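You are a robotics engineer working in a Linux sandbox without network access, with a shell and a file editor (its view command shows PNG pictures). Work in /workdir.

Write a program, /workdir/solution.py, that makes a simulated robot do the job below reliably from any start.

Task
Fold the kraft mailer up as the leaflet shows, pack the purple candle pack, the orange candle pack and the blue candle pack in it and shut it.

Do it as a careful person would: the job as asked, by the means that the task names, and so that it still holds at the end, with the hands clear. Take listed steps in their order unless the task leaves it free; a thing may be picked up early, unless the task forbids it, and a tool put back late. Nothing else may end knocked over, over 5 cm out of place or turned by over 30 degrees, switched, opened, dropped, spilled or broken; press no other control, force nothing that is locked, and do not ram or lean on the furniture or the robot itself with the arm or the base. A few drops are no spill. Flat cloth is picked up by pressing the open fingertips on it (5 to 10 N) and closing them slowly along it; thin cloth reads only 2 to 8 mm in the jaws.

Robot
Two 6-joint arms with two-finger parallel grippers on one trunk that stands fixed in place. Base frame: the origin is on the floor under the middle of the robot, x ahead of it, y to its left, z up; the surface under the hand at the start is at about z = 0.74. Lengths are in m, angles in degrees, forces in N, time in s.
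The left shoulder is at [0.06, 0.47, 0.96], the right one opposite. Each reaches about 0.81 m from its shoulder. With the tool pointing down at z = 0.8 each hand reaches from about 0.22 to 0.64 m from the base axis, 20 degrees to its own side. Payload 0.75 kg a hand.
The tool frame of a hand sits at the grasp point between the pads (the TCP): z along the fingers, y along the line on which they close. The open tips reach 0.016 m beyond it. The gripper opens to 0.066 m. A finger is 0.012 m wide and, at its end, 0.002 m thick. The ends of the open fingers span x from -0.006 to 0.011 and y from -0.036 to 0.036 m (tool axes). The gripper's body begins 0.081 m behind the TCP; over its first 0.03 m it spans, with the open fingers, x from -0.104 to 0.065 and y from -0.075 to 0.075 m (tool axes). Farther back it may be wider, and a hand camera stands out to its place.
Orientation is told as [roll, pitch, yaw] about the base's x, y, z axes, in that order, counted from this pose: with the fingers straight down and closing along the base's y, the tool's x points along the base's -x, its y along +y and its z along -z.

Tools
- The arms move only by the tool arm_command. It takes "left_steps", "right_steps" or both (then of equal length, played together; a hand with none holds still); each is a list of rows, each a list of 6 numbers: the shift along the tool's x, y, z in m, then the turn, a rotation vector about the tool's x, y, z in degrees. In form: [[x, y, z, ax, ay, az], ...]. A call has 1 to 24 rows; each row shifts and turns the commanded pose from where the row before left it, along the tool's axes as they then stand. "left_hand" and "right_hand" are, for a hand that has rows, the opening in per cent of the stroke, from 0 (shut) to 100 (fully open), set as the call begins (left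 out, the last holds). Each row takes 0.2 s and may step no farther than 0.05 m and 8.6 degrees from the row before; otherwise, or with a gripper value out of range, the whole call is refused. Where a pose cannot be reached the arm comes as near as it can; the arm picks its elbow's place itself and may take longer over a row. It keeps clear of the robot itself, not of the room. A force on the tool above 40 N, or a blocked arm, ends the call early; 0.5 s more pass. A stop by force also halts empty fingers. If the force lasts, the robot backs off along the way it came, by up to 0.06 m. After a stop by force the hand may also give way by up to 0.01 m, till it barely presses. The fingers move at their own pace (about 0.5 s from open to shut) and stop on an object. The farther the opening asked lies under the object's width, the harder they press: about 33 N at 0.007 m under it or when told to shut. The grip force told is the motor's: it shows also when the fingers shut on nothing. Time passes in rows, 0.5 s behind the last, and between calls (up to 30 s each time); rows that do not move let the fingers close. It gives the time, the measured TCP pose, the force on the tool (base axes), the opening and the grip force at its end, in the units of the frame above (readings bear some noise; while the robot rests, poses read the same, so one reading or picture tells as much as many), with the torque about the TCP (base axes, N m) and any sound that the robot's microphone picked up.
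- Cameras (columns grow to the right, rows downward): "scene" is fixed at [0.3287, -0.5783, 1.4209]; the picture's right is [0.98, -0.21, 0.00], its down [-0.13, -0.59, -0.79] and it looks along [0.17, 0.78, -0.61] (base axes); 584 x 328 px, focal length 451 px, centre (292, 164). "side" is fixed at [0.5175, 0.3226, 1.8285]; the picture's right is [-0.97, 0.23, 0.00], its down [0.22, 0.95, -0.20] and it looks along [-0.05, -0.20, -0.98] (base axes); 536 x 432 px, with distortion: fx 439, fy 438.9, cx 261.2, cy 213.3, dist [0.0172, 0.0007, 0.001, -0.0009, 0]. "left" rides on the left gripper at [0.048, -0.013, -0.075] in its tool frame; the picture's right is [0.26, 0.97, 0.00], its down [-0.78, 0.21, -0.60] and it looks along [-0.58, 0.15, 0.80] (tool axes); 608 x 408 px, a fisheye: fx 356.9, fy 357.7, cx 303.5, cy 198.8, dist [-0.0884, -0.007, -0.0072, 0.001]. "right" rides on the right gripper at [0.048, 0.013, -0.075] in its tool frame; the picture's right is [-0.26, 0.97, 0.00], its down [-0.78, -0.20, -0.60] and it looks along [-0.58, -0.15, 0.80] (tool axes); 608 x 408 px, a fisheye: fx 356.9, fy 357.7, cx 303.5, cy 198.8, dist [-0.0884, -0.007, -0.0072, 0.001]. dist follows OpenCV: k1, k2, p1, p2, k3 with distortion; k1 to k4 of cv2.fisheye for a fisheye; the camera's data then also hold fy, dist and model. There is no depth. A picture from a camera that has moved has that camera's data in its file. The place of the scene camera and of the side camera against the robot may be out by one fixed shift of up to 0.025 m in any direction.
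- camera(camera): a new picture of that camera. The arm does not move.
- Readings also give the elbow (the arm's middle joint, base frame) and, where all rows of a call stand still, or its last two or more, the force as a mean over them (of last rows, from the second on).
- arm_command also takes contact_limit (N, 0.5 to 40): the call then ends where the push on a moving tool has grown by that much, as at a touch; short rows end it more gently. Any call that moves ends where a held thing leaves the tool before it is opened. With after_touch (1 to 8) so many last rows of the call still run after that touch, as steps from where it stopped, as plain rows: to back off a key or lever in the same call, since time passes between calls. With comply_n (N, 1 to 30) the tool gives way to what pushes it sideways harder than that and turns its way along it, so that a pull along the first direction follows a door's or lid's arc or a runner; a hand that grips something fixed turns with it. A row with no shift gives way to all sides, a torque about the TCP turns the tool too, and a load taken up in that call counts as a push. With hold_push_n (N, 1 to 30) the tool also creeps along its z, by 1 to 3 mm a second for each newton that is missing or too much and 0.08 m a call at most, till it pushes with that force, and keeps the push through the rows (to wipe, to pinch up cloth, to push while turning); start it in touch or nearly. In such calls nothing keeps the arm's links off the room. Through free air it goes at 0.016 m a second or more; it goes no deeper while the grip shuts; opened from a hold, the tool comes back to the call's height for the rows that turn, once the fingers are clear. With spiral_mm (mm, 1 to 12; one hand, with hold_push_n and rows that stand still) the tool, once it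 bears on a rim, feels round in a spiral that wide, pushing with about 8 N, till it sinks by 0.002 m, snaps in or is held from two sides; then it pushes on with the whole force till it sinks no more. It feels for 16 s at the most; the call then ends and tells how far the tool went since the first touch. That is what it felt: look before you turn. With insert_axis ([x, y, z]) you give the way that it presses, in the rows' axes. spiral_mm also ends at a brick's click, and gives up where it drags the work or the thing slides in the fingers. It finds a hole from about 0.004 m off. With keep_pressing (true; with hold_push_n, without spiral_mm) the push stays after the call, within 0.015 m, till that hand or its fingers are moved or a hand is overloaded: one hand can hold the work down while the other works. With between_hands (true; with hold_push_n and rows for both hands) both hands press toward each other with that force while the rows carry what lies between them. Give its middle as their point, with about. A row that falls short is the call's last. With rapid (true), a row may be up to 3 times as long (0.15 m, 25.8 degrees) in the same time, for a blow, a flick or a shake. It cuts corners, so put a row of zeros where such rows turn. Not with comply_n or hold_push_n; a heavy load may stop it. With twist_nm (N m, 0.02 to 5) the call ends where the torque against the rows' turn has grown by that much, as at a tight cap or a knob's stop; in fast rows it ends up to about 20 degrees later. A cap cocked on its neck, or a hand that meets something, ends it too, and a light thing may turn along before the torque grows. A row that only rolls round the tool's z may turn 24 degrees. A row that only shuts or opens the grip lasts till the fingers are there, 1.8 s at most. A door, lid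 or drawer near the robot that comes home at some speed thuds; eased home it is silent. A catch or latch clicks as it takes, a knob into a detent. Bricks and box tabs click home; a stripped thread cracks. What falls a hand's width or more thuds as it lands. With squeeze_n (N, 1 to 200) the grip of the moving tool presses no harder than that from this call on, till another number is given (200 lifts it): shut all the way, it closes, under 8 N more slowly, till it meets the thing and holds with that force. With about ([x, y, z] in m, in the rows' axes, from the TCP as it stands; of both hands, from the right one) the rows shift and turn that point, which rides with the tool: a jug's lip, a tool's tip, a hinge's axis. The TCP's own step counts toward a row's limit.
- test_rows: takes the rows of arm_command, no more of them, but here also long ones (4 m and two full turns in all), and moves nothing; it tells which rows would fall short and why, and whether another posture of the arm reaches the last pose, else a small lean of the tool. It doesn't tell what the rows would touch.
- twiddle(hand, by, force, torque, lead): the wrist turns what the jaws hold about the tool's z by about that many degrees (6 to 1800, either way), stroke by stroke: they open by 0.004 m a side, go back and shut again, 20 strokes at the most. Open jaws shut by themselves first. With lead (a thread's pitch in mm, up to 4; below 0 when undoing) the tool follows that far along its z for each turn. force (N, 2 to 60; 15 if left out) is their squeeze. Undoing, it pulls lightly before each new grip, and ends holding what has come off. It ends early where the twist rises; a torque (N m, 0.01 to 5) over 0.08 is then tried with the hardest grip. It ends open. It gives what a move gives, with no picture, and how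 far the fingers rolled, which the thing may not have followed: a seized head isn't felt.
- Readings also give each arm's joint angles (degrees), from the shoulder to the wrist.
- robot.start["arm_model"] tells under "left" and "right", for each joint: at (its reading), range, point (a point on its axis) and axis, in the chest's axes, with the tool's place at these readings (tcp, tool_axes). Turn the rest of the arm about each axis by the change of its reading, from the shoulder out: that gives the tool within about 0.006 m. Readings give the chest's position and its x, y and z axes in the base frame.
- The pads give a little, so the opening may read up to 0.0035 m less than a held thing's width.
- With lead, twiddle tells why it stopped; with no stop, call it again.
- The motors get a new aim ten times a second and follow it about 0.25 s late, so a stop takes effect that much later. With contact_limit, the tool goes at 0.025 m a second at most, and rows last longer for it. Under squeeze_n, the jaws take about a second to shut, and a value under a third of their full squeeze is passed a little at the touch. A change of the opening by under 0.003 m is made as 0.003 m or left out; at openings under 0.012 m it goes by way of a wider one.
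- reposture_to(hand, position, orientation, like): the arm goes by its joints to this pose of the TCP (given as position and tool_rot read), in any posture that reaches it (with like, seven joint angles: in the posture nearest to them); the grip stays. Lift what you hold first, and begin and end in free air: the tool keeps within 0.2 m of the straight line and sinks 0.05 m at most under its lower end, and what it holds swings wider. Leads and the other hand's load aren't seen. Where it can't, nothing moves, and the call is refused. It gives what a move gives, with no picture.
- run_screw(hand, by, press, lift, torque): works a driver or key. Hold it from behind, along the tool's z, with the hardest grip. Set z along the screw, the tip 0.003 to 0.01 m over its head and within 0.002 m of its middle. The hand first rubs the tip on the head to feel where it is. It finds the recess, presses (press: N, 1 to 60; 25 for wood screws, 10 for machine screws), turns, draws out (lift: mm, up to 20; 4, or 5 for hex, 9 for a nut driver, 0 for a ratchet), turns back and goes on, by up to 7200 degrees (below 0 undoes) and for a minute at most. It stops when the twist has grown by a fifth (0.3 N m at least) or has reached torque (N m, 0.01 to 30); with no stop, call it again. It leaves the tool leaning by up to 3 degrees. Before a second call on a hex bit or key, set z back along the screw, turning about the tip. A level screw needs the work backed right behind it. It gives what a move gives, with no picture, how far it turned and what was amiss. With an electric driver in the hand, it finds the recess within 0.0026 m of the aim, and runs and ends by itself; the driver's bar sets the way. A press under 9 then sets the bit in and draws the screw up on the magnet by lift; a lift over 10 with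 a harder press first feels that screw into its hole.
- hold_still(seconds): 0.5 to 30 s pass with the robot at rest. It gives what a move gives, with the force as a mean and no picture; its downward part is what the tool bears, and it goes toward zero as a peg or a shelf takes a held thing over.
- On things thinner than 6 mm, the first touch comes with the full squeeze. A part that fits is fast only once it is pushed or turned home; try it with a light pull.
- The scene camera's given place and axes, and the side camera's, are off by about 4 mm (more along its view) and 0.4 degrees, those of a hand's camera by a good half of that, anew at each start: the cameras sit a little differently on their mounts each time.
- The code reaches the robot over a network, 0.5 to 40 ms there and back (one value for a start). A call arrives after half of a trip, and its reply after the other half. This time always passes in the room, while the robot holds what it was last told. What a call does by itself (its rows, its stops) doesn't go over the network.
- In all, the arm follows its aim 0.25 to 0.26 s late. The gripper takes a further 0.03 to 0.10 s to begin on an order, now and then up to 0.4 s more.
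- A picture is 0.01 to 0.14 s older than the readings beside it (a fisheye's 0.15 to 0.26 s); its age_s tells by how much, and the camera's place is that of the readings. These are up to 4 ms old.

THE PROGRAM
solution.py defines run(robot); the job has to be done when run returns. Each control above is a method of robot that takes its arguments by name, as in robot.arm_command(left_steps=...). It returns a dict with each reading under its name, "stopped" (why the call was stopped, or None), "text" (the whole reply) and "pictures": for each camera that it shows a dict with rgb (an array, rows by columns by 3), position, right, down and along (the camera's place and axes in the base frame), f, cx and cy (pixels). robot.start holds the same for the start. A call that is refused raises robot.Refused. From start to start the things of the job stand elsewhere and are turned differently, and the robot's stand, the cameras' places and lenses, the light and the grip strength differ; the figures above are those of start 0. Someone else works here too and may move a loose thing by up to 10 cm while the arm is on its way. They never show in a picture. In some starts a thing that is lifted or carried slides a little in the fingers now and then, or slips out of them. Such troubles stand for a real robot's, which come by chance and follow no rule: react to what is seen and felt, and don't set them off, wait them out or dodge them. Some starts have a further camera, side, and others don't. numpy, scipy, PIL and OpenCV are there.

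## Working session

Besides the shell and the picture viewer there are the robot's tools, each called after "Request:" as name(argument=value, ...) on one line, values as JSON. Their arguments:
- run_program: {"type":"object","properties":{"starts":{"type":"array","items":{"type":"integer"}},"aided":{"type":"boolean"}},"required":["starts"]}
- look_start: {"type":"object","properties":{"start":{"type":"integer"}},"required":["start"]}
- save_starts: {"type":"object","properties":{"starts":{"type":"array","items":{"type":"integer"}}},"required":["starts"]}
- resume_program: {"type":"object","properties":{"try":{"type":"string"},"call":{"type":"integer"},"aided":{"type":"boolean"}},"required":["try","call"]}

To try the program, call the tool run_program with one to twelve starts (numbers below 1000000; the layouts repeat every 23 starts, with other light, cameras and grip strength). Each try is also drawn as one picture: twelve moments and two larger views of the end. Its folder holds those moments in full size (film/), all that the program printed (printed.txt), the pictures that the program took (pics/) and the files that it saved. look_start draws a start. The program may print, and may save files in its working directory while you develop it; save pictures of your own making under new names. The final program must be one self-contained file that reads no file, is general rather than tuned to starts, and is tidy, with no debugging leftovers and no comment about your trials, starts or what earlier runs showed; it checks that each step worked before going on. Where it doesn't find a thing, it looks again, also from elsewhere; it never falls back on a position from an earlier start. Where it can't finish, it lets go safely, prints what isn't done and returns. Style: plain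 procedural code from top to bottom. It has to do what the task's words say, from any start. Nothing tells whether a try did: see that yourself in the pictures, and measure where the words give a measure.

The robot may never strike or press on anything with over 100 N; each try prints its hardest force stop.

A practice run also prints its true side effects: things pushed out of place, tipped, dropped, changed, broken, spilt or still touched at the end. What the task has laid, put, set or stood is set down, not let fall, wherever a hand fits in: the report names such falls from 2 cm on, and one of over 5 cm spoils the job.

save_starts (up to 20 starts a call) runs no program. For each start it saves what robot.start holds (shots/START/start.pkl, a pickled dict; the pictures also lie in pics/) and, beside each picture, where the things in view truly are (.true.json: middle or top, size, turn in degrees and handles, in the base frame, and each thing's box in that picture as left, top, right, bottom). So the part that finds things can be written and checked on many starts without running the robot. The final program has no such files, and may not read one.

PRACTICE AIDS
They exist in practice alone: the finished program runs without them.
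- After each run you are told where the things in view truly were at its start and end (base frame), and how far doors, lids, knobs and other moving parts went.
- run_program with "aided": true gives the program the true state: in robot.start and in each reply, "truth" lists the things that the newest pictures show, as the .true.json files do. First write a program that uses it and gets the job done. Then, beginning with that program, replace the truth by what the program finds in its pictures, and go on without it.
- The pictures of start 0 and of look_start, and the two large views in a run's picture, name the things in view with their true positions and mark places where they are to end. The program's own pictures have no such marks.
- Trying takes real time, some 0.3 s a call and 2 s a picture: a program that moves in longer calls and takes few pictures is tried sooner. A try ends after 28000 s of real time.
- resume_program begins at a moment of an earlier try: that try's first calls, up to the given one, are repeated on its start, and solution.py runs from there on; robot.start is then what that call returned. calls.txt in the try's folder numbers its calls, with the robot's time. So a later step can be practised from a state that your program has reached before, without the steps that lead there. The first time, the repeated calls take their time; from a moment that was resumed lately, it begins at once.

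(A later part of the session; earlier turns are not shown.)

```bash
cd /workdir; ls; ls dev src runs | head -120; cat src/a_geom.py
```

```text
dev
geo.py
m1.png
m2.png
m3.png
pics
runs
shots
solution.py
src
start0
dev:
__pycache__
c1.py
c2.py
c3.py
c4.py
cam.py
chk.py
dbg.py
dry.py
e1.py
e10.py
e11.py
e12.py
e13.py
e14.py
e2.py
e3.py
e4.py
e5.py
e6.py
e7.py
e8.py
e9.py
ev.py
lib.py
mk.sh
mont.py
o.sh
ops1.py
ops2.py
ops3.py
ops4.py
ops5.py
opt.py
ov.py
s1.py
s2.py
s3.py
s4.py
s5.py
s6.py
s7.py
s8.py
s9.py
t1.py
t2.py
t3.py
t4.py
t5.py
t6.py
t7.py
t8.py
vis.py

runs:
003_start0
004_start3
005_start12
005_start22
005_start3
006_start3
007_start3
008_start3
009_start3
010_start3
011_start3
012_start3
013_start3
014_start3
015_start3
016_start3
017_start3
018_start3
019_start3
020_start3
021_start3
022_start3
023_start3
024_start3
025_start3
026_start3
027_start3
028_start3
029_start3
030_start3
031_start3
032_start3
033_start3
034_start3
035_start3
036_start3
037_start3
038_start3
039_start3
040_start3
041_start12
041_start22
041_start3
041_start5
041_start7
042_start3
043_start3
044_start3
045_start3
046_start3
047_start3
048_start3

src:
a_geom.py
b_motion.py
"""Folds a kraft mailer, packs three candle packs in it and shuts it.

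Lengths are in mm and angles in degrees unless a name says otherwise.  A pose is a 4 x 4 matrix.
A hand's pose is that of the point between its fingertips, with the tool's axes.
"""
from types import SimpleNamespace

import cv2
import numpy as np
from scipy import ndimage
from scipy.optimize import least_squares
from scipy.spatial import cKDTree
from scipy.spatial.transform import Rotation

TABLE = 740.0
HANDS = ("left", "right")
X, Y, Z = np.eye(3)


class Trouble(Exception):
    """A step cannot be done, or did not work."""


# ---------------------------------------------------------------- geometry

def sin(angle):
    return np.sin(np.radians(angle))


def cos(angle):
    return np.cos(np.radians(angle))


def unit(vector):
    vector = np.asarray(vector, float)
    return vector / np.linalg.norm(vector, axis=-1, keepdims=True)


def wrap(angle):
    return (angle + 180) % 360 - 180


def frame(place=(0, 0, 0), axes=np.eye(3)):
    pose = np.eye(4)
    pose[:3, :3] = axes
    pose[:3, 3] = place
    return pose


def shift(x=0, y=0, z=0):
    return frame((x, y, z))


def spin(axis, angle):
    """Matrix of a turn about a unit axis."""
    k = np.array([[0, -axis[2], axis[1]], [axis[2], 0, -axis[0]], [-axis[1], axis[0], 0]])
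    return np.eye(3) + sin(angle) * k + (1 - cos(angle)) * k @ k


def turn(axis, angle, through=(0, 0, 0)):
    axes = spin(axis, angle)
    return frame(through - axes @ through, axes)


def invert(pose):
    return frame(-pose[:3, :3].T @ pose[:3, 3], pose[:3, :3].T)


def apply(pose, points):
    return np.asarray(points, float) @ pose[:3, :3].T + pose[:3, 3]


def on_table(x, y, yaw):
    return frame((x, y, TABLE), spin(Z, yaw))


def yaw_of(pose):
    return np.degrees(np.arctan2(pose[1, 0], pose[0, 0]))


def rotation_between(a, b):
    return Rotation.from_matrix(a[:3, :3].T @ b[:3, :3]).as_rotvec(degrees=True)


def blend(a, b, share):
    axes = a[:3, :3] @ Rotation.from_rotvec(share * rotation_between(a, b), degrees=True).as_matrix()
    return frame(a[:3, 3] + share * (b[:3, 3] - a[:3, 3]), axes)


def steps_between(a, b, length, angle):
    return max(np.linalg.norm(b[:3, 3] - a[:3, 3]) / length, np.linalg.norm(rotation_between(a, b)) / angle)


def aim(tip, along, across):
    """A hand's pose: fingertips at tip, pointing along, closing as nearly as can be across."""
    along = unit(along)
    across = unit(across - along * np.dot(across, along))
    return frame(tip, np.column_stack([np.cross(across, along), across, along]))


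def leaning(tilt, toward):
    """The direction of fingers whose hand leans by tilt toward the given azimuth."""
    return np.array([-sin(tilt) * cos(toward), -sin(tilt) * sin(toward), -cos(tilt)])


# ---------------------------------------------------------------- the arms

SHOULDER = {"left": np.array([60.0, 470, 960]), "right": np.array([60.0, -470, 960])}
JOINT_SIGN = {"left": np.array([-1, 1, 1, -1, 1, -1]), "right": np.ones(6)}
JOINT_RANGE = np.array([[-175, 175], [-104, 70], [18, 178], [-175, 175], [-105, 126], [-175, 175]])
UPPER_ARM = np.array([59.5, 0, 300])
FOREARM = 300.0
TIP = np.array([2.0, 0, 18])  # from the tool's grasp point
HAND_LENGTH = np.array([0, 0, 200.0]) + TIP
DOWN = np.diag([-1.0, 1, -1])
OPEN = 66.0


def arm_links(hand, q):
    """The hand's pose, and a point on and the direction of each joint's axis."""
    r1 = spin(Z, q[0])
    r2 = r1 @ spin(Y, q[1])
    r3 = r2 @ spin(Y, q[2])
    r4 = r3 @ spin(Z, q[3])
    r5 = r4 @ spin(Y, q[4])
    r6 = r5 @ spin(Z, q[5])
    elbow = SHOULDER[hand] + r2 @ UPPER_ARM
    wrist = elbow + FOREARM * r3[:, 2]
    points = np.array([SHOULDER[hand], SHOULDER[hand], elbow, wrist, wrist, wrist])
    axes = np.array([r1[:, 2], r2[:, 1], r3[:, 1], r4[:, 2], r5[:, 1], r6[:, 2]])
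    return frame(wrist + r6 @ HAND_LENGTH, r6), points, axes


def forward(hand, q):
    return arm_links(hand, q)[0]


def postures(hand, pose):
    """The two sets of joint angles, one for each way to bend the wrist, that give a pose."""
    wrist = apply(pose, -HAND_LENGTH) - SHOULDER[hand]
    upper = np.linalg.norm(UPPER_ARM)
    kink = np.arctan2(UPPER_ARM[0], UPPER_ARM[2])
    c = (wrist @ wrist - upper ** 2 - FOREARM ** 2) / (2 * upper * FOREARM)
    if abs(c) > 1:
        return []
    bend = np.arccos(c)
    pitch = np.arctan2(np.hypot(*wrist[:2]), wrist[2]) - np.arctan2(FOREARM * np.sin(bend), upper + FOREARM * c)
    arm = np.degrees([np.arctan2(wrist[1], wrist[0]), pitch - kink, bend + kink])
    w = (spin(Z, arm[0]) @ spin(Y, arm[1] + arm[2])).T @ pose[:3, :3]
    return [np.r_[arm, np.degrees([np.arctan2(s * w[1, 2], s * w[0, 2]), s * np.arccos(np.clip(w[2, 2], -1, 1)),
                                   np.arctan2(s * w[2, 1], -s * w[2, 0])])] for s in (1, -1)]


def nearest_posture(hand, pose, near):
    found = [near + wrap(q - near) for q in postures(hand, pose)]
    return min(found, key=lambda q: np.abs(q - near).sum()) if found else None


def joint_room(q):
    """How far a posture is from the joints' stops and from a straight wrist."""
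    return min((q - JOINT_RANGE[:, 0]).min(), (JOINT_RANGE[:, 1] - q).min(), 2 * (abs(q[4]) - 5))


def hand_blocks():
    """The hand as boxes (lowest corner, highest corner), and the finger that each moves with."""
    blocks = [((-24, -76, -120), (18, 76, -90), 0), ((-37, -45, -153), (23, 45, -118), 0),
              ((-108, -23, -158), (-57, 23, -106), 0), ((-62, -25, -158), (-22, 25, -122), 0),
              ((15, -28, -118), (64, 28, -88), 0), ((-27, -35, -243), (23, 35, -153), 0)]
    for finger in (1, -1):
        for back in range(10, 100, 10):
            flare = min(68, back - 3)
            near, far = sorted([finger * 0.09 * (back - 10), finger * (2 + 0.37 * flare)])
            blocks.append(((-5 - 0.42 * flare, near, -back), (5 + 0.28 * flare, far, 10 - back), finger))
    return [np.array(column, float) for column in zip(*blocks)]


BLOCK_LOW, BLOCK_HIGH, BLOCK_FINGER = hand_blocks()
CORNERS = np.array([[i, j, k] for i in (0, 1) for j in (0, 1) for k in (0, 1)])


def blocks_at(gap, skip):
    """The hand's boxes at an opening, without the last skip mm of the fingers."""
    keep = BLOCK_HIGH[:, 2] <= -skip
    offset = np.outer(BLOCK_FINGER * gap / 2, Y)
    return (BLOCK_LOW + offset)[keep], (BLOCK_HIGH + offset)[keep]


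def hand_clearance(pose, gap, points, skip=0):
    """The least distance from the hand to some points; below 0 where they are inside it."""
    low, high = blocks_at(gap, skip)
    local = apply(invert(pose), points)[:, None]
    outside = np.maximum(low - local, local - high)
    return (np.linalg.norm(np.maximum(outside, 0), axis=2) + np.minimum(outside.max(2), 0)).min()


def hand_corners(pose, gap, skip=0):
    low, high = blocks_at(gap, skip)
    return apply(pose, (low[:, None] + CORNERS * (high - low)[:, None]).reshape(-1, 3))


def arm_points(hand, q, gap):
    """Points on the hand and the forearm."""
    pose, joints, axes = arm_links(hand, q)
    ring = [side * 33 * axes[4] + up * 24 * np.cross(axes[3], axes[4]) for side in (-1, 1) for up in (-1, 1)]
    forearm = [joints[3] - back * axes[3] + offset for back in range(0, 300, 25) for offset in ring]
    return np.vstack([hand_corners(pose, gap), forearm])


# ---------------------------------------------------------------- the mailer
# Its frame has the origin on the table under the middle of the base, x to the right and y toward the lid.
# A panel's own frame is that of the flat blank with z = 0 in the middle of the card.

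CARD = 3.0
WALL_HINGE, LID_HINGE, TUCK_HINGE = 54.0, 118.7, 225.0
EAR_HINGE, WING_HINGE = 99.8, 92.0
OUTER_HINGE, TOP_HINGE, INNER_HINGE, INNER_EDGE = 103.3, 168.3, 175.3, 239.3
SIDES = {"left": -1, "right": 1}
ENDS = {"front": -1, "back": 1}


def mirrored(half):
    return half + [(-x, y) for x, y in reversed(half)]


def mailer_panels():
    """Each panel's parent, a point on its hinge, the way that it points from there, and its outline."""
    panels = {
        "base": (None, None, None, mirrored([(OUTER_HINGE, -54), (OUTER_HINGE, 54)])),
        "front": ("base", -WALL_HINGE * Y, -Y, mirrored([(3, -108.5), (9, -113), (12, -119), (99, -119), (99, -54)])),
        "back": ("base", WALL_HINGE * Y, Y, mirrored([(99, 54), (99, LID_HINGE)])),
        "lid": ("back", LID_HINGE * Y, Y, mirrored([(WING_HINGE, LID_HINGE), (WING_HINGE, TUCK_HINGE)])),
        "tuck": ("lid", TUCK_HINGE * Y, Y, mirrored([(88, TUCK_HINGE), (88, 266), (84.5, 277), (77, 283), (70, 284.5)])),
    }
    ear = [(EAR_HINGE, 57.3), (145.5, 57.3), (149, 61), (149, 101.5), (127, 115.7), (EAR_HINGE, 117.7)]
    wing = [(92, 121), (110, 126.5), (125, 138), (137, 151), (149, 168), (149, 199.5), (92, 220.5)]
    for side, s in SIDES.items():
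        for end, e in ENDS.items():
            panels[f"{side} {end} ear"] = (end, s * EAR_HINGE * X, s * X, [(s * x, e * y) for x, y in ear])
        panels[f"{side} wing"] = ("lid", s * WING_HINGE * X, s * X, [(s * x, y) for x, y in wing])
        for name, parent, near, far, wide, narrow in (
                ("outer", "base", OUTER_HINGE, TOP_HINGE, 55.3, 55.3),
                ("top", f"{side} outer", TOP_HINGE, INNER_HINGE, 53, 52),
                ("inner", f"{side} top", INNER_HINGE, INNER_EDGE, 51.6, 48)):
            outline = [(s * near, -wide), (s * far, -narrow), (s * far, narrow), (s * near, wide)]
            panels[f"{side} {name}"] = (parent, s * near * X, s * X, outline)
    return panels


PANELS = mailer_panels()


def panel_frame(name, folds):
    """A panel's pose in the mailer's frame, given the angle of each fold that is not flat."""
    parent, hinge, outward, _ = PANELS[name]
    if parent is None:
        return shift(z=CARD / 2)
    return panel_frame(parent, folds) @ turn(np.cross(outward, Z), folds.get(name, 0), hinge)


def panel_samples(name, spacing=6.0):
    outline = np.array(PANELS[name][3], np.float32)
    xs, ys = (np.arange(low + 2, high, spacing) for low, high in zip(outline.min(0), outline.max(0)))
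    points = [(x, y) for x in xs for y in ys if cv2.pointPolygonTest(outline, (float(x), float(y)), False) > 0]
    for a, b in zip(outline, np.roll(outline, -1, 0)):
        points += list(np.linspace(a, b, int(np.linalg.norm(b - a) / spacing) + 1, endpoint=False))
    return np.column_stack([points, np.zeros(len(points))])


SAMPLES = {name: panel_samples(name) for name in PANELS}


def mailer_points(folds, without=()):
    return np.vstack([apply(panel_frame(name, folds), SAMPLES[name]) for name in PANELS if name not in without])
```

```bash
cd /workdir; cat src/b_motion.py; cat dev/dbg.py
```

```text
# ---------------------------------------------------------------- moving the arms
# The joints are soft, rub, and are read with an offset.  Each command therefore leads the wanted
# angles by what friction, weight and the wanted push take up.

STIFFNESS = np.array([110, 230, 230, 50, 100, 13.0])  # N m per radian
HALF_TURN = turn(Z, 180)

job = SimpleNamespace()
arms = {hand: SimpleNamespace() for hand in HANDS}


def begin(robot):
    job.robot, job.reading = robot, robot.start
    job.box, job.folds, job.obstacles = None, {}, []
    for hand, arm in arms.items():
        arm.offset, arm.push, arm.load = np.zeros(6), np.zeros(3), None
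        restart(hand)


def restart(hand):
    """Takes the place where the hand is for the place where it was told to be."""
    arm = arms[hand]
    arm.told, arm.goal, arm.lead = pose_read(hand), joints(hand), np.zeros(6)


def pose_read(hand):
    axes = Rotation.from_euler("xyz", job.reading[hand + "_tool_rot"], degrees=True).as_matrix() @ DOWN
    return frame(1000 * np.array(job.reading[hand + "_position"]), axes) @ frame(TIP)


def joints(hand):
    """The true joint angles."""
    read = np.array(job.reading[hand + "_joint angles"])[[0, 1, 3, 4, 5, 6]] * JOINT_SIGN[hand]
    if abs(read[4]) > 10:
        read = nearest_posture(hand, pose_read(hand), read)
    return read + arms[hand].offset


def pose_of(hand):
    return forward(hand, joints(hand))


def goal_of(hand):
    return forward(hand, arms[hand].goal)


def gap_of(hand):
    return 1000 * job.reading[hand + "_finger_gap"]


def friction_band(hand, q):
    """The leads at which each joint begins to move backward and forward."""
    pose, points, axes = arm_links(hand, q)
    masses = [(0.8, 0.3 * points[1] + 0.7 * points[2], 2), (0.7, (points[2] + points[3]) / 2, 4),
              (0.3, points[3] + 40 * pose[:3, 2], 5), (0.6, points[3] + 110 * pose[:3, 2] - 15 * pose[:3, 0], 6)]
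    load = np.zeros(6)
    for mass, place, borne_by in masses:
        load[:borne_by] += -9.81e-3 * mass * (np.cross(place - points, Z) * axes).sum(1)[:borne_by]
    middle = np.array([0, -0.53, 0.40, -0.05, 0.06, 0]) + np.array([0, -0.119, -0.225, -0.66, -0.51, 0.86]) * load
    width = np.array([0.23, -0.06, 0.25, 0.05, 0.03, 0.34]) + np.array([0, 0.097, 0.036, 0.35, 0.21, -1]) * abs(load)
    return middle - np.maximum(width, 0), middle + np.maximum(width, 0)


def command_for(hand, q):
    """The pose to ask for so that the joints come to q."""
    arm = arms[hand]
    arm.lead = np.clip(arm.lead + 4 * (q - arm.goal), *friction_band(hand, q))
    arm.goal = q
    pose, points, axes = arm_links(hand, q)
    torque = np.cross(axes, pose[:3, 3] - points) @ arm.push / 1000
    return forward(hand, q - arm.offset + arm.lead + np.degrees(torque / STIFFNESS))


def rows_between(a, b, count):
    a, b = a @ frame(-TIP), b @ frame(-TIP)
    turning = list(rotation_between(a, b) / count)
    return [[float(value) for value in list(blend(a, b, i / count)[:3, :3].T @ (b[:3, 3] - a[:3, 3]) / count / 1000) + turning]
            for i in range(count)]


def call(**arguments):
    job.reading = job.robot.arm_command(**arguments)
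    if job.reading["stopped"]:
        for hand in HANDS:
            arms[hand].push = np.zeros(3)
            restart(hand)
        raise Trouble("the arm was stopped: " + job.reading["stopped"])


def drive(paths, gaps=None, squeeze=None, pushes=None):
    """Plays lists of joint angles, one list for each hand that moves, with openings and lists of pushes (N)."""
    rows = {hand: [] for hand in paths}
    for i, step in enumerate(zip(*paths.values())):
        for hand in pushes or ():
            arms[hand].push = pushes[hand][i]
        asked = {hand: command_for(hand, q) for hand, q in zip(paths, step)}
        count = int(max(steps_between(arms[hand].told, asked[hand], 46, 8.4) for hand in paths)) + 1
        for hand in paths:
            rows[hand] += rows_between(arms[hand].told, asked[hand], count)
            arms[hand].told = asked[hand]
    options = {hand + "_hand": float(np.clip(100 * gap / OPEN, 0, 100)) for hand, gap in (gaps or {}).items()}
    if squeeze:
        options["squeeze_n"] = squeeze
    count = len(next(iter(rows.values())))
    for first in range(0, count, 24):
        call(**{hand + "_steps": rows[hand][first:first + 24] for hand in rows}, **options)


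def grip(hand, gap, squeeze=200):
    call(**{hand + "_steps": [[0] * 6] * 2, hand + "_hand": float(np.clip(100 * gap / OPEN, 0, 100))}, squeeze_n=squeeze)
    return gap_of(hand)


def trace(hand, q, poses, pace=25.0):
    """Joint angles that lead from q along straight lines through the poses; None where the arm can't."""
    path = []
    for target in poses:
        start, share = forward(hand, q), 0.0
        stride = 1 / max(1, np.ceil(steps_between(start, target, pace, min(8, pace / 3.5))))
        while share < 1 - 1e-6:
            for part in (1, 0.5, 0.25, 0.1):
                ahead = min(1, share + part * stride)
                found = nearest_posture(hand, blend(start, target, ahead), q)
                if found is None:
                    return None
                if np.abs(found - q).max() < 14:
                    break
            q, share = found, ahead
            path.append(q)
    return path


def move(hand, poses, pace=25.0, gap=None, squeeze=None):
    """Straight moves through one or more poses, by pace mm in each fifth of a second."""
    path = trace(hand, arms[hand].goal, np.reshape(poses, (-1, 4, 4)), pace)
    if path is None or min(joint_room(q) for q in path) < 0:
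        raise Trouble(f"the {hand} arm cannot follow a move")
    drive({hand: path}, None if gap is None else {hand: gap}, squeeze)


def shove(hand, poses, pushes):
    """Goes through poses that lie close together, pushing with a force (N) at each."""
    path = [arms[hand].goal]
    for pose in poses:
        path.append(nearest_posture(hand, pose, path[-1]))
        if path[-1] is None or joint_room(path[-1]) < 0:
            raise Trouble(f"the {hand} arm cannot follow a move")
    drive({hand: path[1:]}, pushes={hand: pushes})


def press(hand, force):
    """Presses down with a force (N) from where the hand is."""
    arm = arms[hand]
    wanted = 0.8 * force
    for _ in range(3):
        rows = []
        for push in np.linspace(-arm.push[2], wanted, 2 + int(abs(wanted + arm.push[2]) / 4))[1:]:
            arm.push = -push * Z
            asked = command_for(hand, arm.goal)
            rows, arm.told = rows + rows_between(arm.told, asked, 1), asked
        call(**{hand + "_steps": rows})
        missing = force - job.reading[hand + "_contact_force"][2]
        if abs(missing) < 0.15 * force:
            return
        wanted = np.clip(wanted + 0.8 * missing, 0.3 * force, 2 * force)


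def settle(hand, within=0.8):
    """Takes out what friction has left between the hand and its goal."""
    arm = arms[hand]
    for _ in range(3):
        miss = arm.goal - joints(hand)
        if np.linalg.norm(goal_of(hand)[:3, 3] - pose_of(hand)[:3, 3]) < within:
            return
        low, high = friction_band(hand, arm.goal)
        edge = 0.1 * (high - low)
        moved = np.where(miss > 0, np.maximum(arm.lead + miss, high - edge), np.minimum(arm.lead + miss, low + edge))
        arm.lead = np.where(np.abs(miss) < 0.05, arm.lead, moved)
        asked = forward(hand, arm.goal - arm.offset + arm.lead)
        rows, arm.told = rows_between(arm.told, asked, 2), asked
        call(**{hand + "_steps": rows})


# ---------------------------------------------------------------- finding a way

def other(hand):
    return HANDS[hand == "left"]


def room_around(hand, q, gap, points):
    """The least distance of the hand and forearm from the table, the robot's stand, the other arm and the points."""
    pose = forward(hand, q)
    own = arm_points(hand, q, gap)
    if arms[hand].load is not None:
        own = np.vstack([own, apply(pose, arms[hand].load)])
    partner = other(hand)
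    theirs = arm_points(partner, arms[partner].goal, gap_of(partner))
    near = np.vstack([points.data, theirs])
    near = near[np.linalg.norm(near - apply(pose, (0, 0, -100)), axis=1) < 190]
    return min(own[:, 2].min() - TABLE, np.maximum(own[:, 0] - 195, own[:, 2] - 835).min(),
               points.query(own)[0].min(), cKDTree(theirs).query(own)[0].min() - 15,
               hand_clearance(pose, gap, near) if len(near) else 100)


def surroundings():
    points = [np.array([[2000.0, 0, 0]])] + job.obstacles
    if job.box is not None:
        points.append(apply(job.box, mailer_points(job.folds)))
    return cKDTree(np.vstack(points))


def joint_line(hand, a, b):
    count = max(1, int(np.ceil(np.abs(b - a).max() / 8)), int(np.ceil(steps_between(forward(hand, a), forward(hand, b), 36, 8))))
    return list(np.linspace(a, b, count + 1)[1:])


def way_points(hand, q):
    """Postures from which to leave or reach q: itself, then ever farther up and back."""
    pose = forward(hand, q)
    home = unit((SHOULDER[hand] - pose[:3, 3]) * (1, 1, 0))
    found = [q]
    for distance in (50, 100, 160, 230):
        for direction in (Z, -pose[:3, 2], unit(Z + home)):
            higher = nearest_posture(hand, frame(distance * direction) @ pose, q)
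            if higher is not None and joint_room(higher) > 0 and np.abs(higher - q).max() < 100:
                found.append(higher)
    return found


def find_way(hand, target, gap):
    """Postures by which the arm gets to the target without touching anything."""
    start, points = arms[hand].goal, surroundings()
    ends = [room_around(hand, q, gap, points) for q in (start, target)]

    def free(a, b, wanted):
        line = joint_line(hand, a, b)
        return all(room_around(hand, line[i], gap, points) > wanted for i in np.argsort(np.abs(np.linspace(-1, 1, len(line)))))

    for margin in (25, 12, 5):
        outs = [q for q in way_points(hand, start) if q is start or free(start, q, min(margin, ends[0] - 2))]
        ins = [q for q in way_points(hand, target) if q is target or free(target, q, min(margin, ends[1] - 2))]
        pairs = [(a, b) for a in outs for b in ins]
        pairs.sort(key=lambda pair: np.abs(np.diff([start, *pair, target], axis=0))[:, :3].sum())
        for a, b in pairs:
            if free(a, b, min([margin] + [room - 2 for room, q, end in zip(ends, (a, b), (start, target)) if q is end])):
                return [q for q in (a, b) if q is not start and q is not target] + [target]
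    raise Trouble(f"the {hand} arm finds no free way")


def reposture(hand, q):
    """Goes to a posture by the joints.  After it the pose that the robot was told is known exactly."""
    arm = arms[hand]
    read = q - arm.offset
    tool = forward(hand, read) @ frame(-TIP)
    job.reading = job.robot.reposture_to(
        hand=hand, position=(tool[:3, 3] / 1000).tolist(), like=np.insert(read * JOINT_SIGN[hand], 2, 0).tolist(),
        orientation=Rotation.from_matrix(tool[:3, :3] @ DOWN).as_euler("xyz", degrees=True).tolist())
    arm.told, arm.goal, arm.lead = forward(hand, read), joints(hand), q - joints(hand)


def travel(hand, target, gap):
    """Takes the hand through free air to a posture."""
    arm = arms[hand]
    arm.push = np.zeros(3)
    gaps = None if arm.load is not None else {hand: gap}
    path = []
    for q in find_way(hand, target, max(gap, gap_of(hand))):
        last = path[-1] if path else arm.goal
        if last[4] * q[4] > 0:
            path += joint_line(hand, last, q)
            continue
        drive({hand: path or [arm.goal]}, gaps)
        path = []
        reposture(hand, q)
    drive({hand: path or [target]}, gaps)


def best_posture(hand, poses, flips=(False, True)):
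    """For a row of poses: the room that the joints have, the first posture, and the hand's half turn if any."""
    best = (-np.inf, -np.inf, None, None)
    theirs = cKDTree(arm_points(other(hand), arms[other(hand)].goal, gap_of(other(hand))))
    for flip in flips:
        roll = HALF_TURN if flip else np.eye(4)
        for q in postures(hand, poses[0] @ roll):
            path = trace(hand, q, [pose @ roll for pose in poses], 40)
            if path is None:
                continue
            room = min(joint_room(p) for p in path)
            for p in path[::2]:
                points = arm_points(hand, p, 0)
                room = min(room, np.maximum(points[:, 0] - 195, points[:, 2] - 835).min(), theirs.query(points)[0].min() - 20,
                           hand_clearance(forward(hand, p), 0, theirs.data) - 5,
                           hand_corners(forward(hand, p), 0, 60)[:, 2].min() - TABLE)
            score = min(room, 12) - np.abs(q - arms[hand].goal).max() / 40
            if room > 0 and score > best[0]:
                best = (score, room, q, roll)
    return best[1:]


def reach(hand, poses, gap, flips=(False, True)):
    """Brings the hand to the first pose, such that it can go on through the others.  Returns its half turn."""
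    room, q, roll = best_posture(hand, poses, flips)
    if q is None:
        raise Trouble(f"the {hand} arm cannot reach")
    travel(hand, q, gap)
    return roll
# development aids, appended to the sources
import pickle,time,sys,traceback
np.set_printoptions(precision=1,suppress=True,linewidth=200)
OFF={3:{'left':[-0.5,-0.1,0.1,0.2,-1.4,0.3],'right':[0.6,0.3,-0.2,-2.2,0.9,-1.1]},22:{'left':[-1.3,.8,-.5,4.5,.6,.7],'right':[1.4,.1,-.3,-2.2,-1.7,.3]},12:{'left':[-.2,-.2,.2,-1.3,-2.3,-2],'right':[-1.1,-.1,-.1,3.2,-.1,2.1]}}
D=SimpleNamespace(n=0,log=[],out=None,t0=time.time())
def P(*a):
    if D.out is None: D.out=open('out.txt','w')
    print('#%d t%.0f'%(D.n,job.reading['clock']),*a,file=D.out,flush=True)
class Counted:
    def __init__(s,r): s.r=r;s.start=r.start;s.Refused=r.Refused
    def __getattr__(s,k):
        def f(**kw):
            r=getattr(s.r,k)(**kw);D.n+=1
            if k!='camera':
                e=[l for l in r['text'].split('\n') if l and not l.startswith(('left','right','chest','clock','truth','stops so'))]
                if e or r['stopped']: P('  !!',k,r['stopped'],e)
            return r
        return f
def short(k): return {'left':'L','right':'R'}.get(k.split()[0],'')+''.join(w[:2] for w in k.split() if w not in SIDES)
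def tname(n):
    n=n[13:].replace('outer wall','outer').replace('inner wall','inner').replace('wall top','top').replace(' wall','').replace('lid wing','wing').replace('tuck flap','tuck')
    return n
def snap(cam,tag='',use=True):
    r=job.robot.camera(camera=cam);tr=r.get('truth') or []
    D.log.append(dict(tag=tag,cam=cam,pic=r['pictures'][cam],truth=tr,q={h:joints(h) for h in HANDS},gap={h:gap_of(h) for h in HANDS},off={h:arms[h].offset.copy() for h in HANDS},box=job.box,folds=dict(job.folds)))
    m=[t for t in tr if t['name']=='kraft mailer'];f={tname(t['name']):t['now'] for t in tr if 'now' in t and t['name'].startswith('kraft')}
    if m:
        Ri=spin(Z,-m[0]['yaw']);ax={tname(t['name']):Ri@t['axis'] for t in tr if 'axis' in t and t['name'].startswith('kraft')};lid=None
        for n,a in ax.items():
            s=SIDES.get(n.split()[0],0)
            if 'back ear' in n: f.setdefault('back',np.degrees(np.arctan2(-s*a[2],-s*a[1])))
            if 'front ear' in n: f.setdefault('front',np.degrees(np.arctan2(s*a[2],-s*a[1])))
            if 'wing' in n: lid=np.degrees(np.arctan2(-s*a[2],-s*a[1]))
        if lid is not None and 'back' in f: f.setdefault('lid',wrap(lid-f['back']))
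    P('[%d]'%(len(D.log)-1),tag,cam,m and (m[0]['centre'],m[0]['yaw'],m[0]['tilt']),{short(k):round(v) for k,v in f.items() if abs(v)>.5})
    if use:
        if m: job.box=on_table(1000*m[0]['centre'][0],1000*m[0]['centre'][1],m[0]['yaw'])
        job.folds.update(f)
        if getattr(D,'dry',0) and tag=='142': job.folds.update(back=130,lid=18)
    return r
def say(tag,h,finger=0):
    Mi=invert(job.box);g=gap_of(h);a=apply(Mi@pose_of(h),(0,finger*g/2,0));d=apply(Mi@goal_of(h),(0,finger*g/2,0))
    P(tag,h[0],'at',a,'err',a-d,'F',Mi[:3,:3]@job.reading[h+'_contact_force'],'gap %.1f'%g,'q',joints(h).round().astype(int))
def mark(name):
    st=dict(n=D.n,job={k:v for k,v in vars(job).items() if k not in('robot','reading')},arms={h:vars(arms[h]) for h in HANDS},reading={k:v for k,v in job.reading.items() if k not in('pictures','truth')})
    pickle.dump(st,open('mark_%s.pkl'%name,'wb'));P('MARK',name)
def resume(robot,path):
    st=pickle.load(open('/workdir/runs/'+path,'rb'));job.robot=Counted(robot);job.reading=st['reading'];vars(job).update(st['job']);D.n=st['n']
    for h in HANDS: vars(arms[h]).update(st['arms'][h])
def fresh(robot,s):
    begin(Counted(robot))
    for h in HANDS: arms[h].offset=np.array(OFF[s][h],float);restart(h)
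    tr=robot.start['truth'];m=[t for t in tr if t['name']=='kraft mailer'][0];job.box=on_table(1000*m['centre'][0],1000*m['centre'][1],m['yaw'])
    r=[t for t in tr if t['name']=='order rack']
    if r: job.obstacles=[apply(on_table(1000*r[0]['centre'][0],1000*r[0]['centre'][1],r[0]['yaw']),[(x,y,z) for x in range(-60,61,15) for y in range(-100,101,20) for z in(10,35,60,85)])]
def guarded(f):
    try: f()
    except Exception: P(traceback.format_exc())
    finally: pickle.dump(dict(log=D.log),open('log.pkl','wb'));P('real %.0f'%(time.time()-D.t0))

def parkboth():
    for h,y in(('left',400),('right',-300)): reposture(h,postures(h,aim((340,y,960),-Z,Y))[0])
OFF_XY={0: [0.428, 0.267], 1: [0.422, 0.154], 2: [0.355, 0.121], 3: [0.362, 0.038], 4: [0.423, 0.273], 5: [0.409, 0.261], 6: [0.365, 0.181], 7: [0.334, 0.185], 8: [0.355, 0.211], 9: [0.378, 0.242], 10: [0.437, 0.205], 11: [0.357, 0.204], 12: [0.398, 0.108], 13: [0.425, 0.197], 14: [0.46, 0.298], 15: [0.384, 0.218], 16: [0.347, 0.079], 17: [0.441, 0.218], 18: [0.335, 0.27], 19: [0.431, 0.234], 20: [0.415, 0.248], 21: [0.338, 0.256], 22: [0.385, 0.007]}
```

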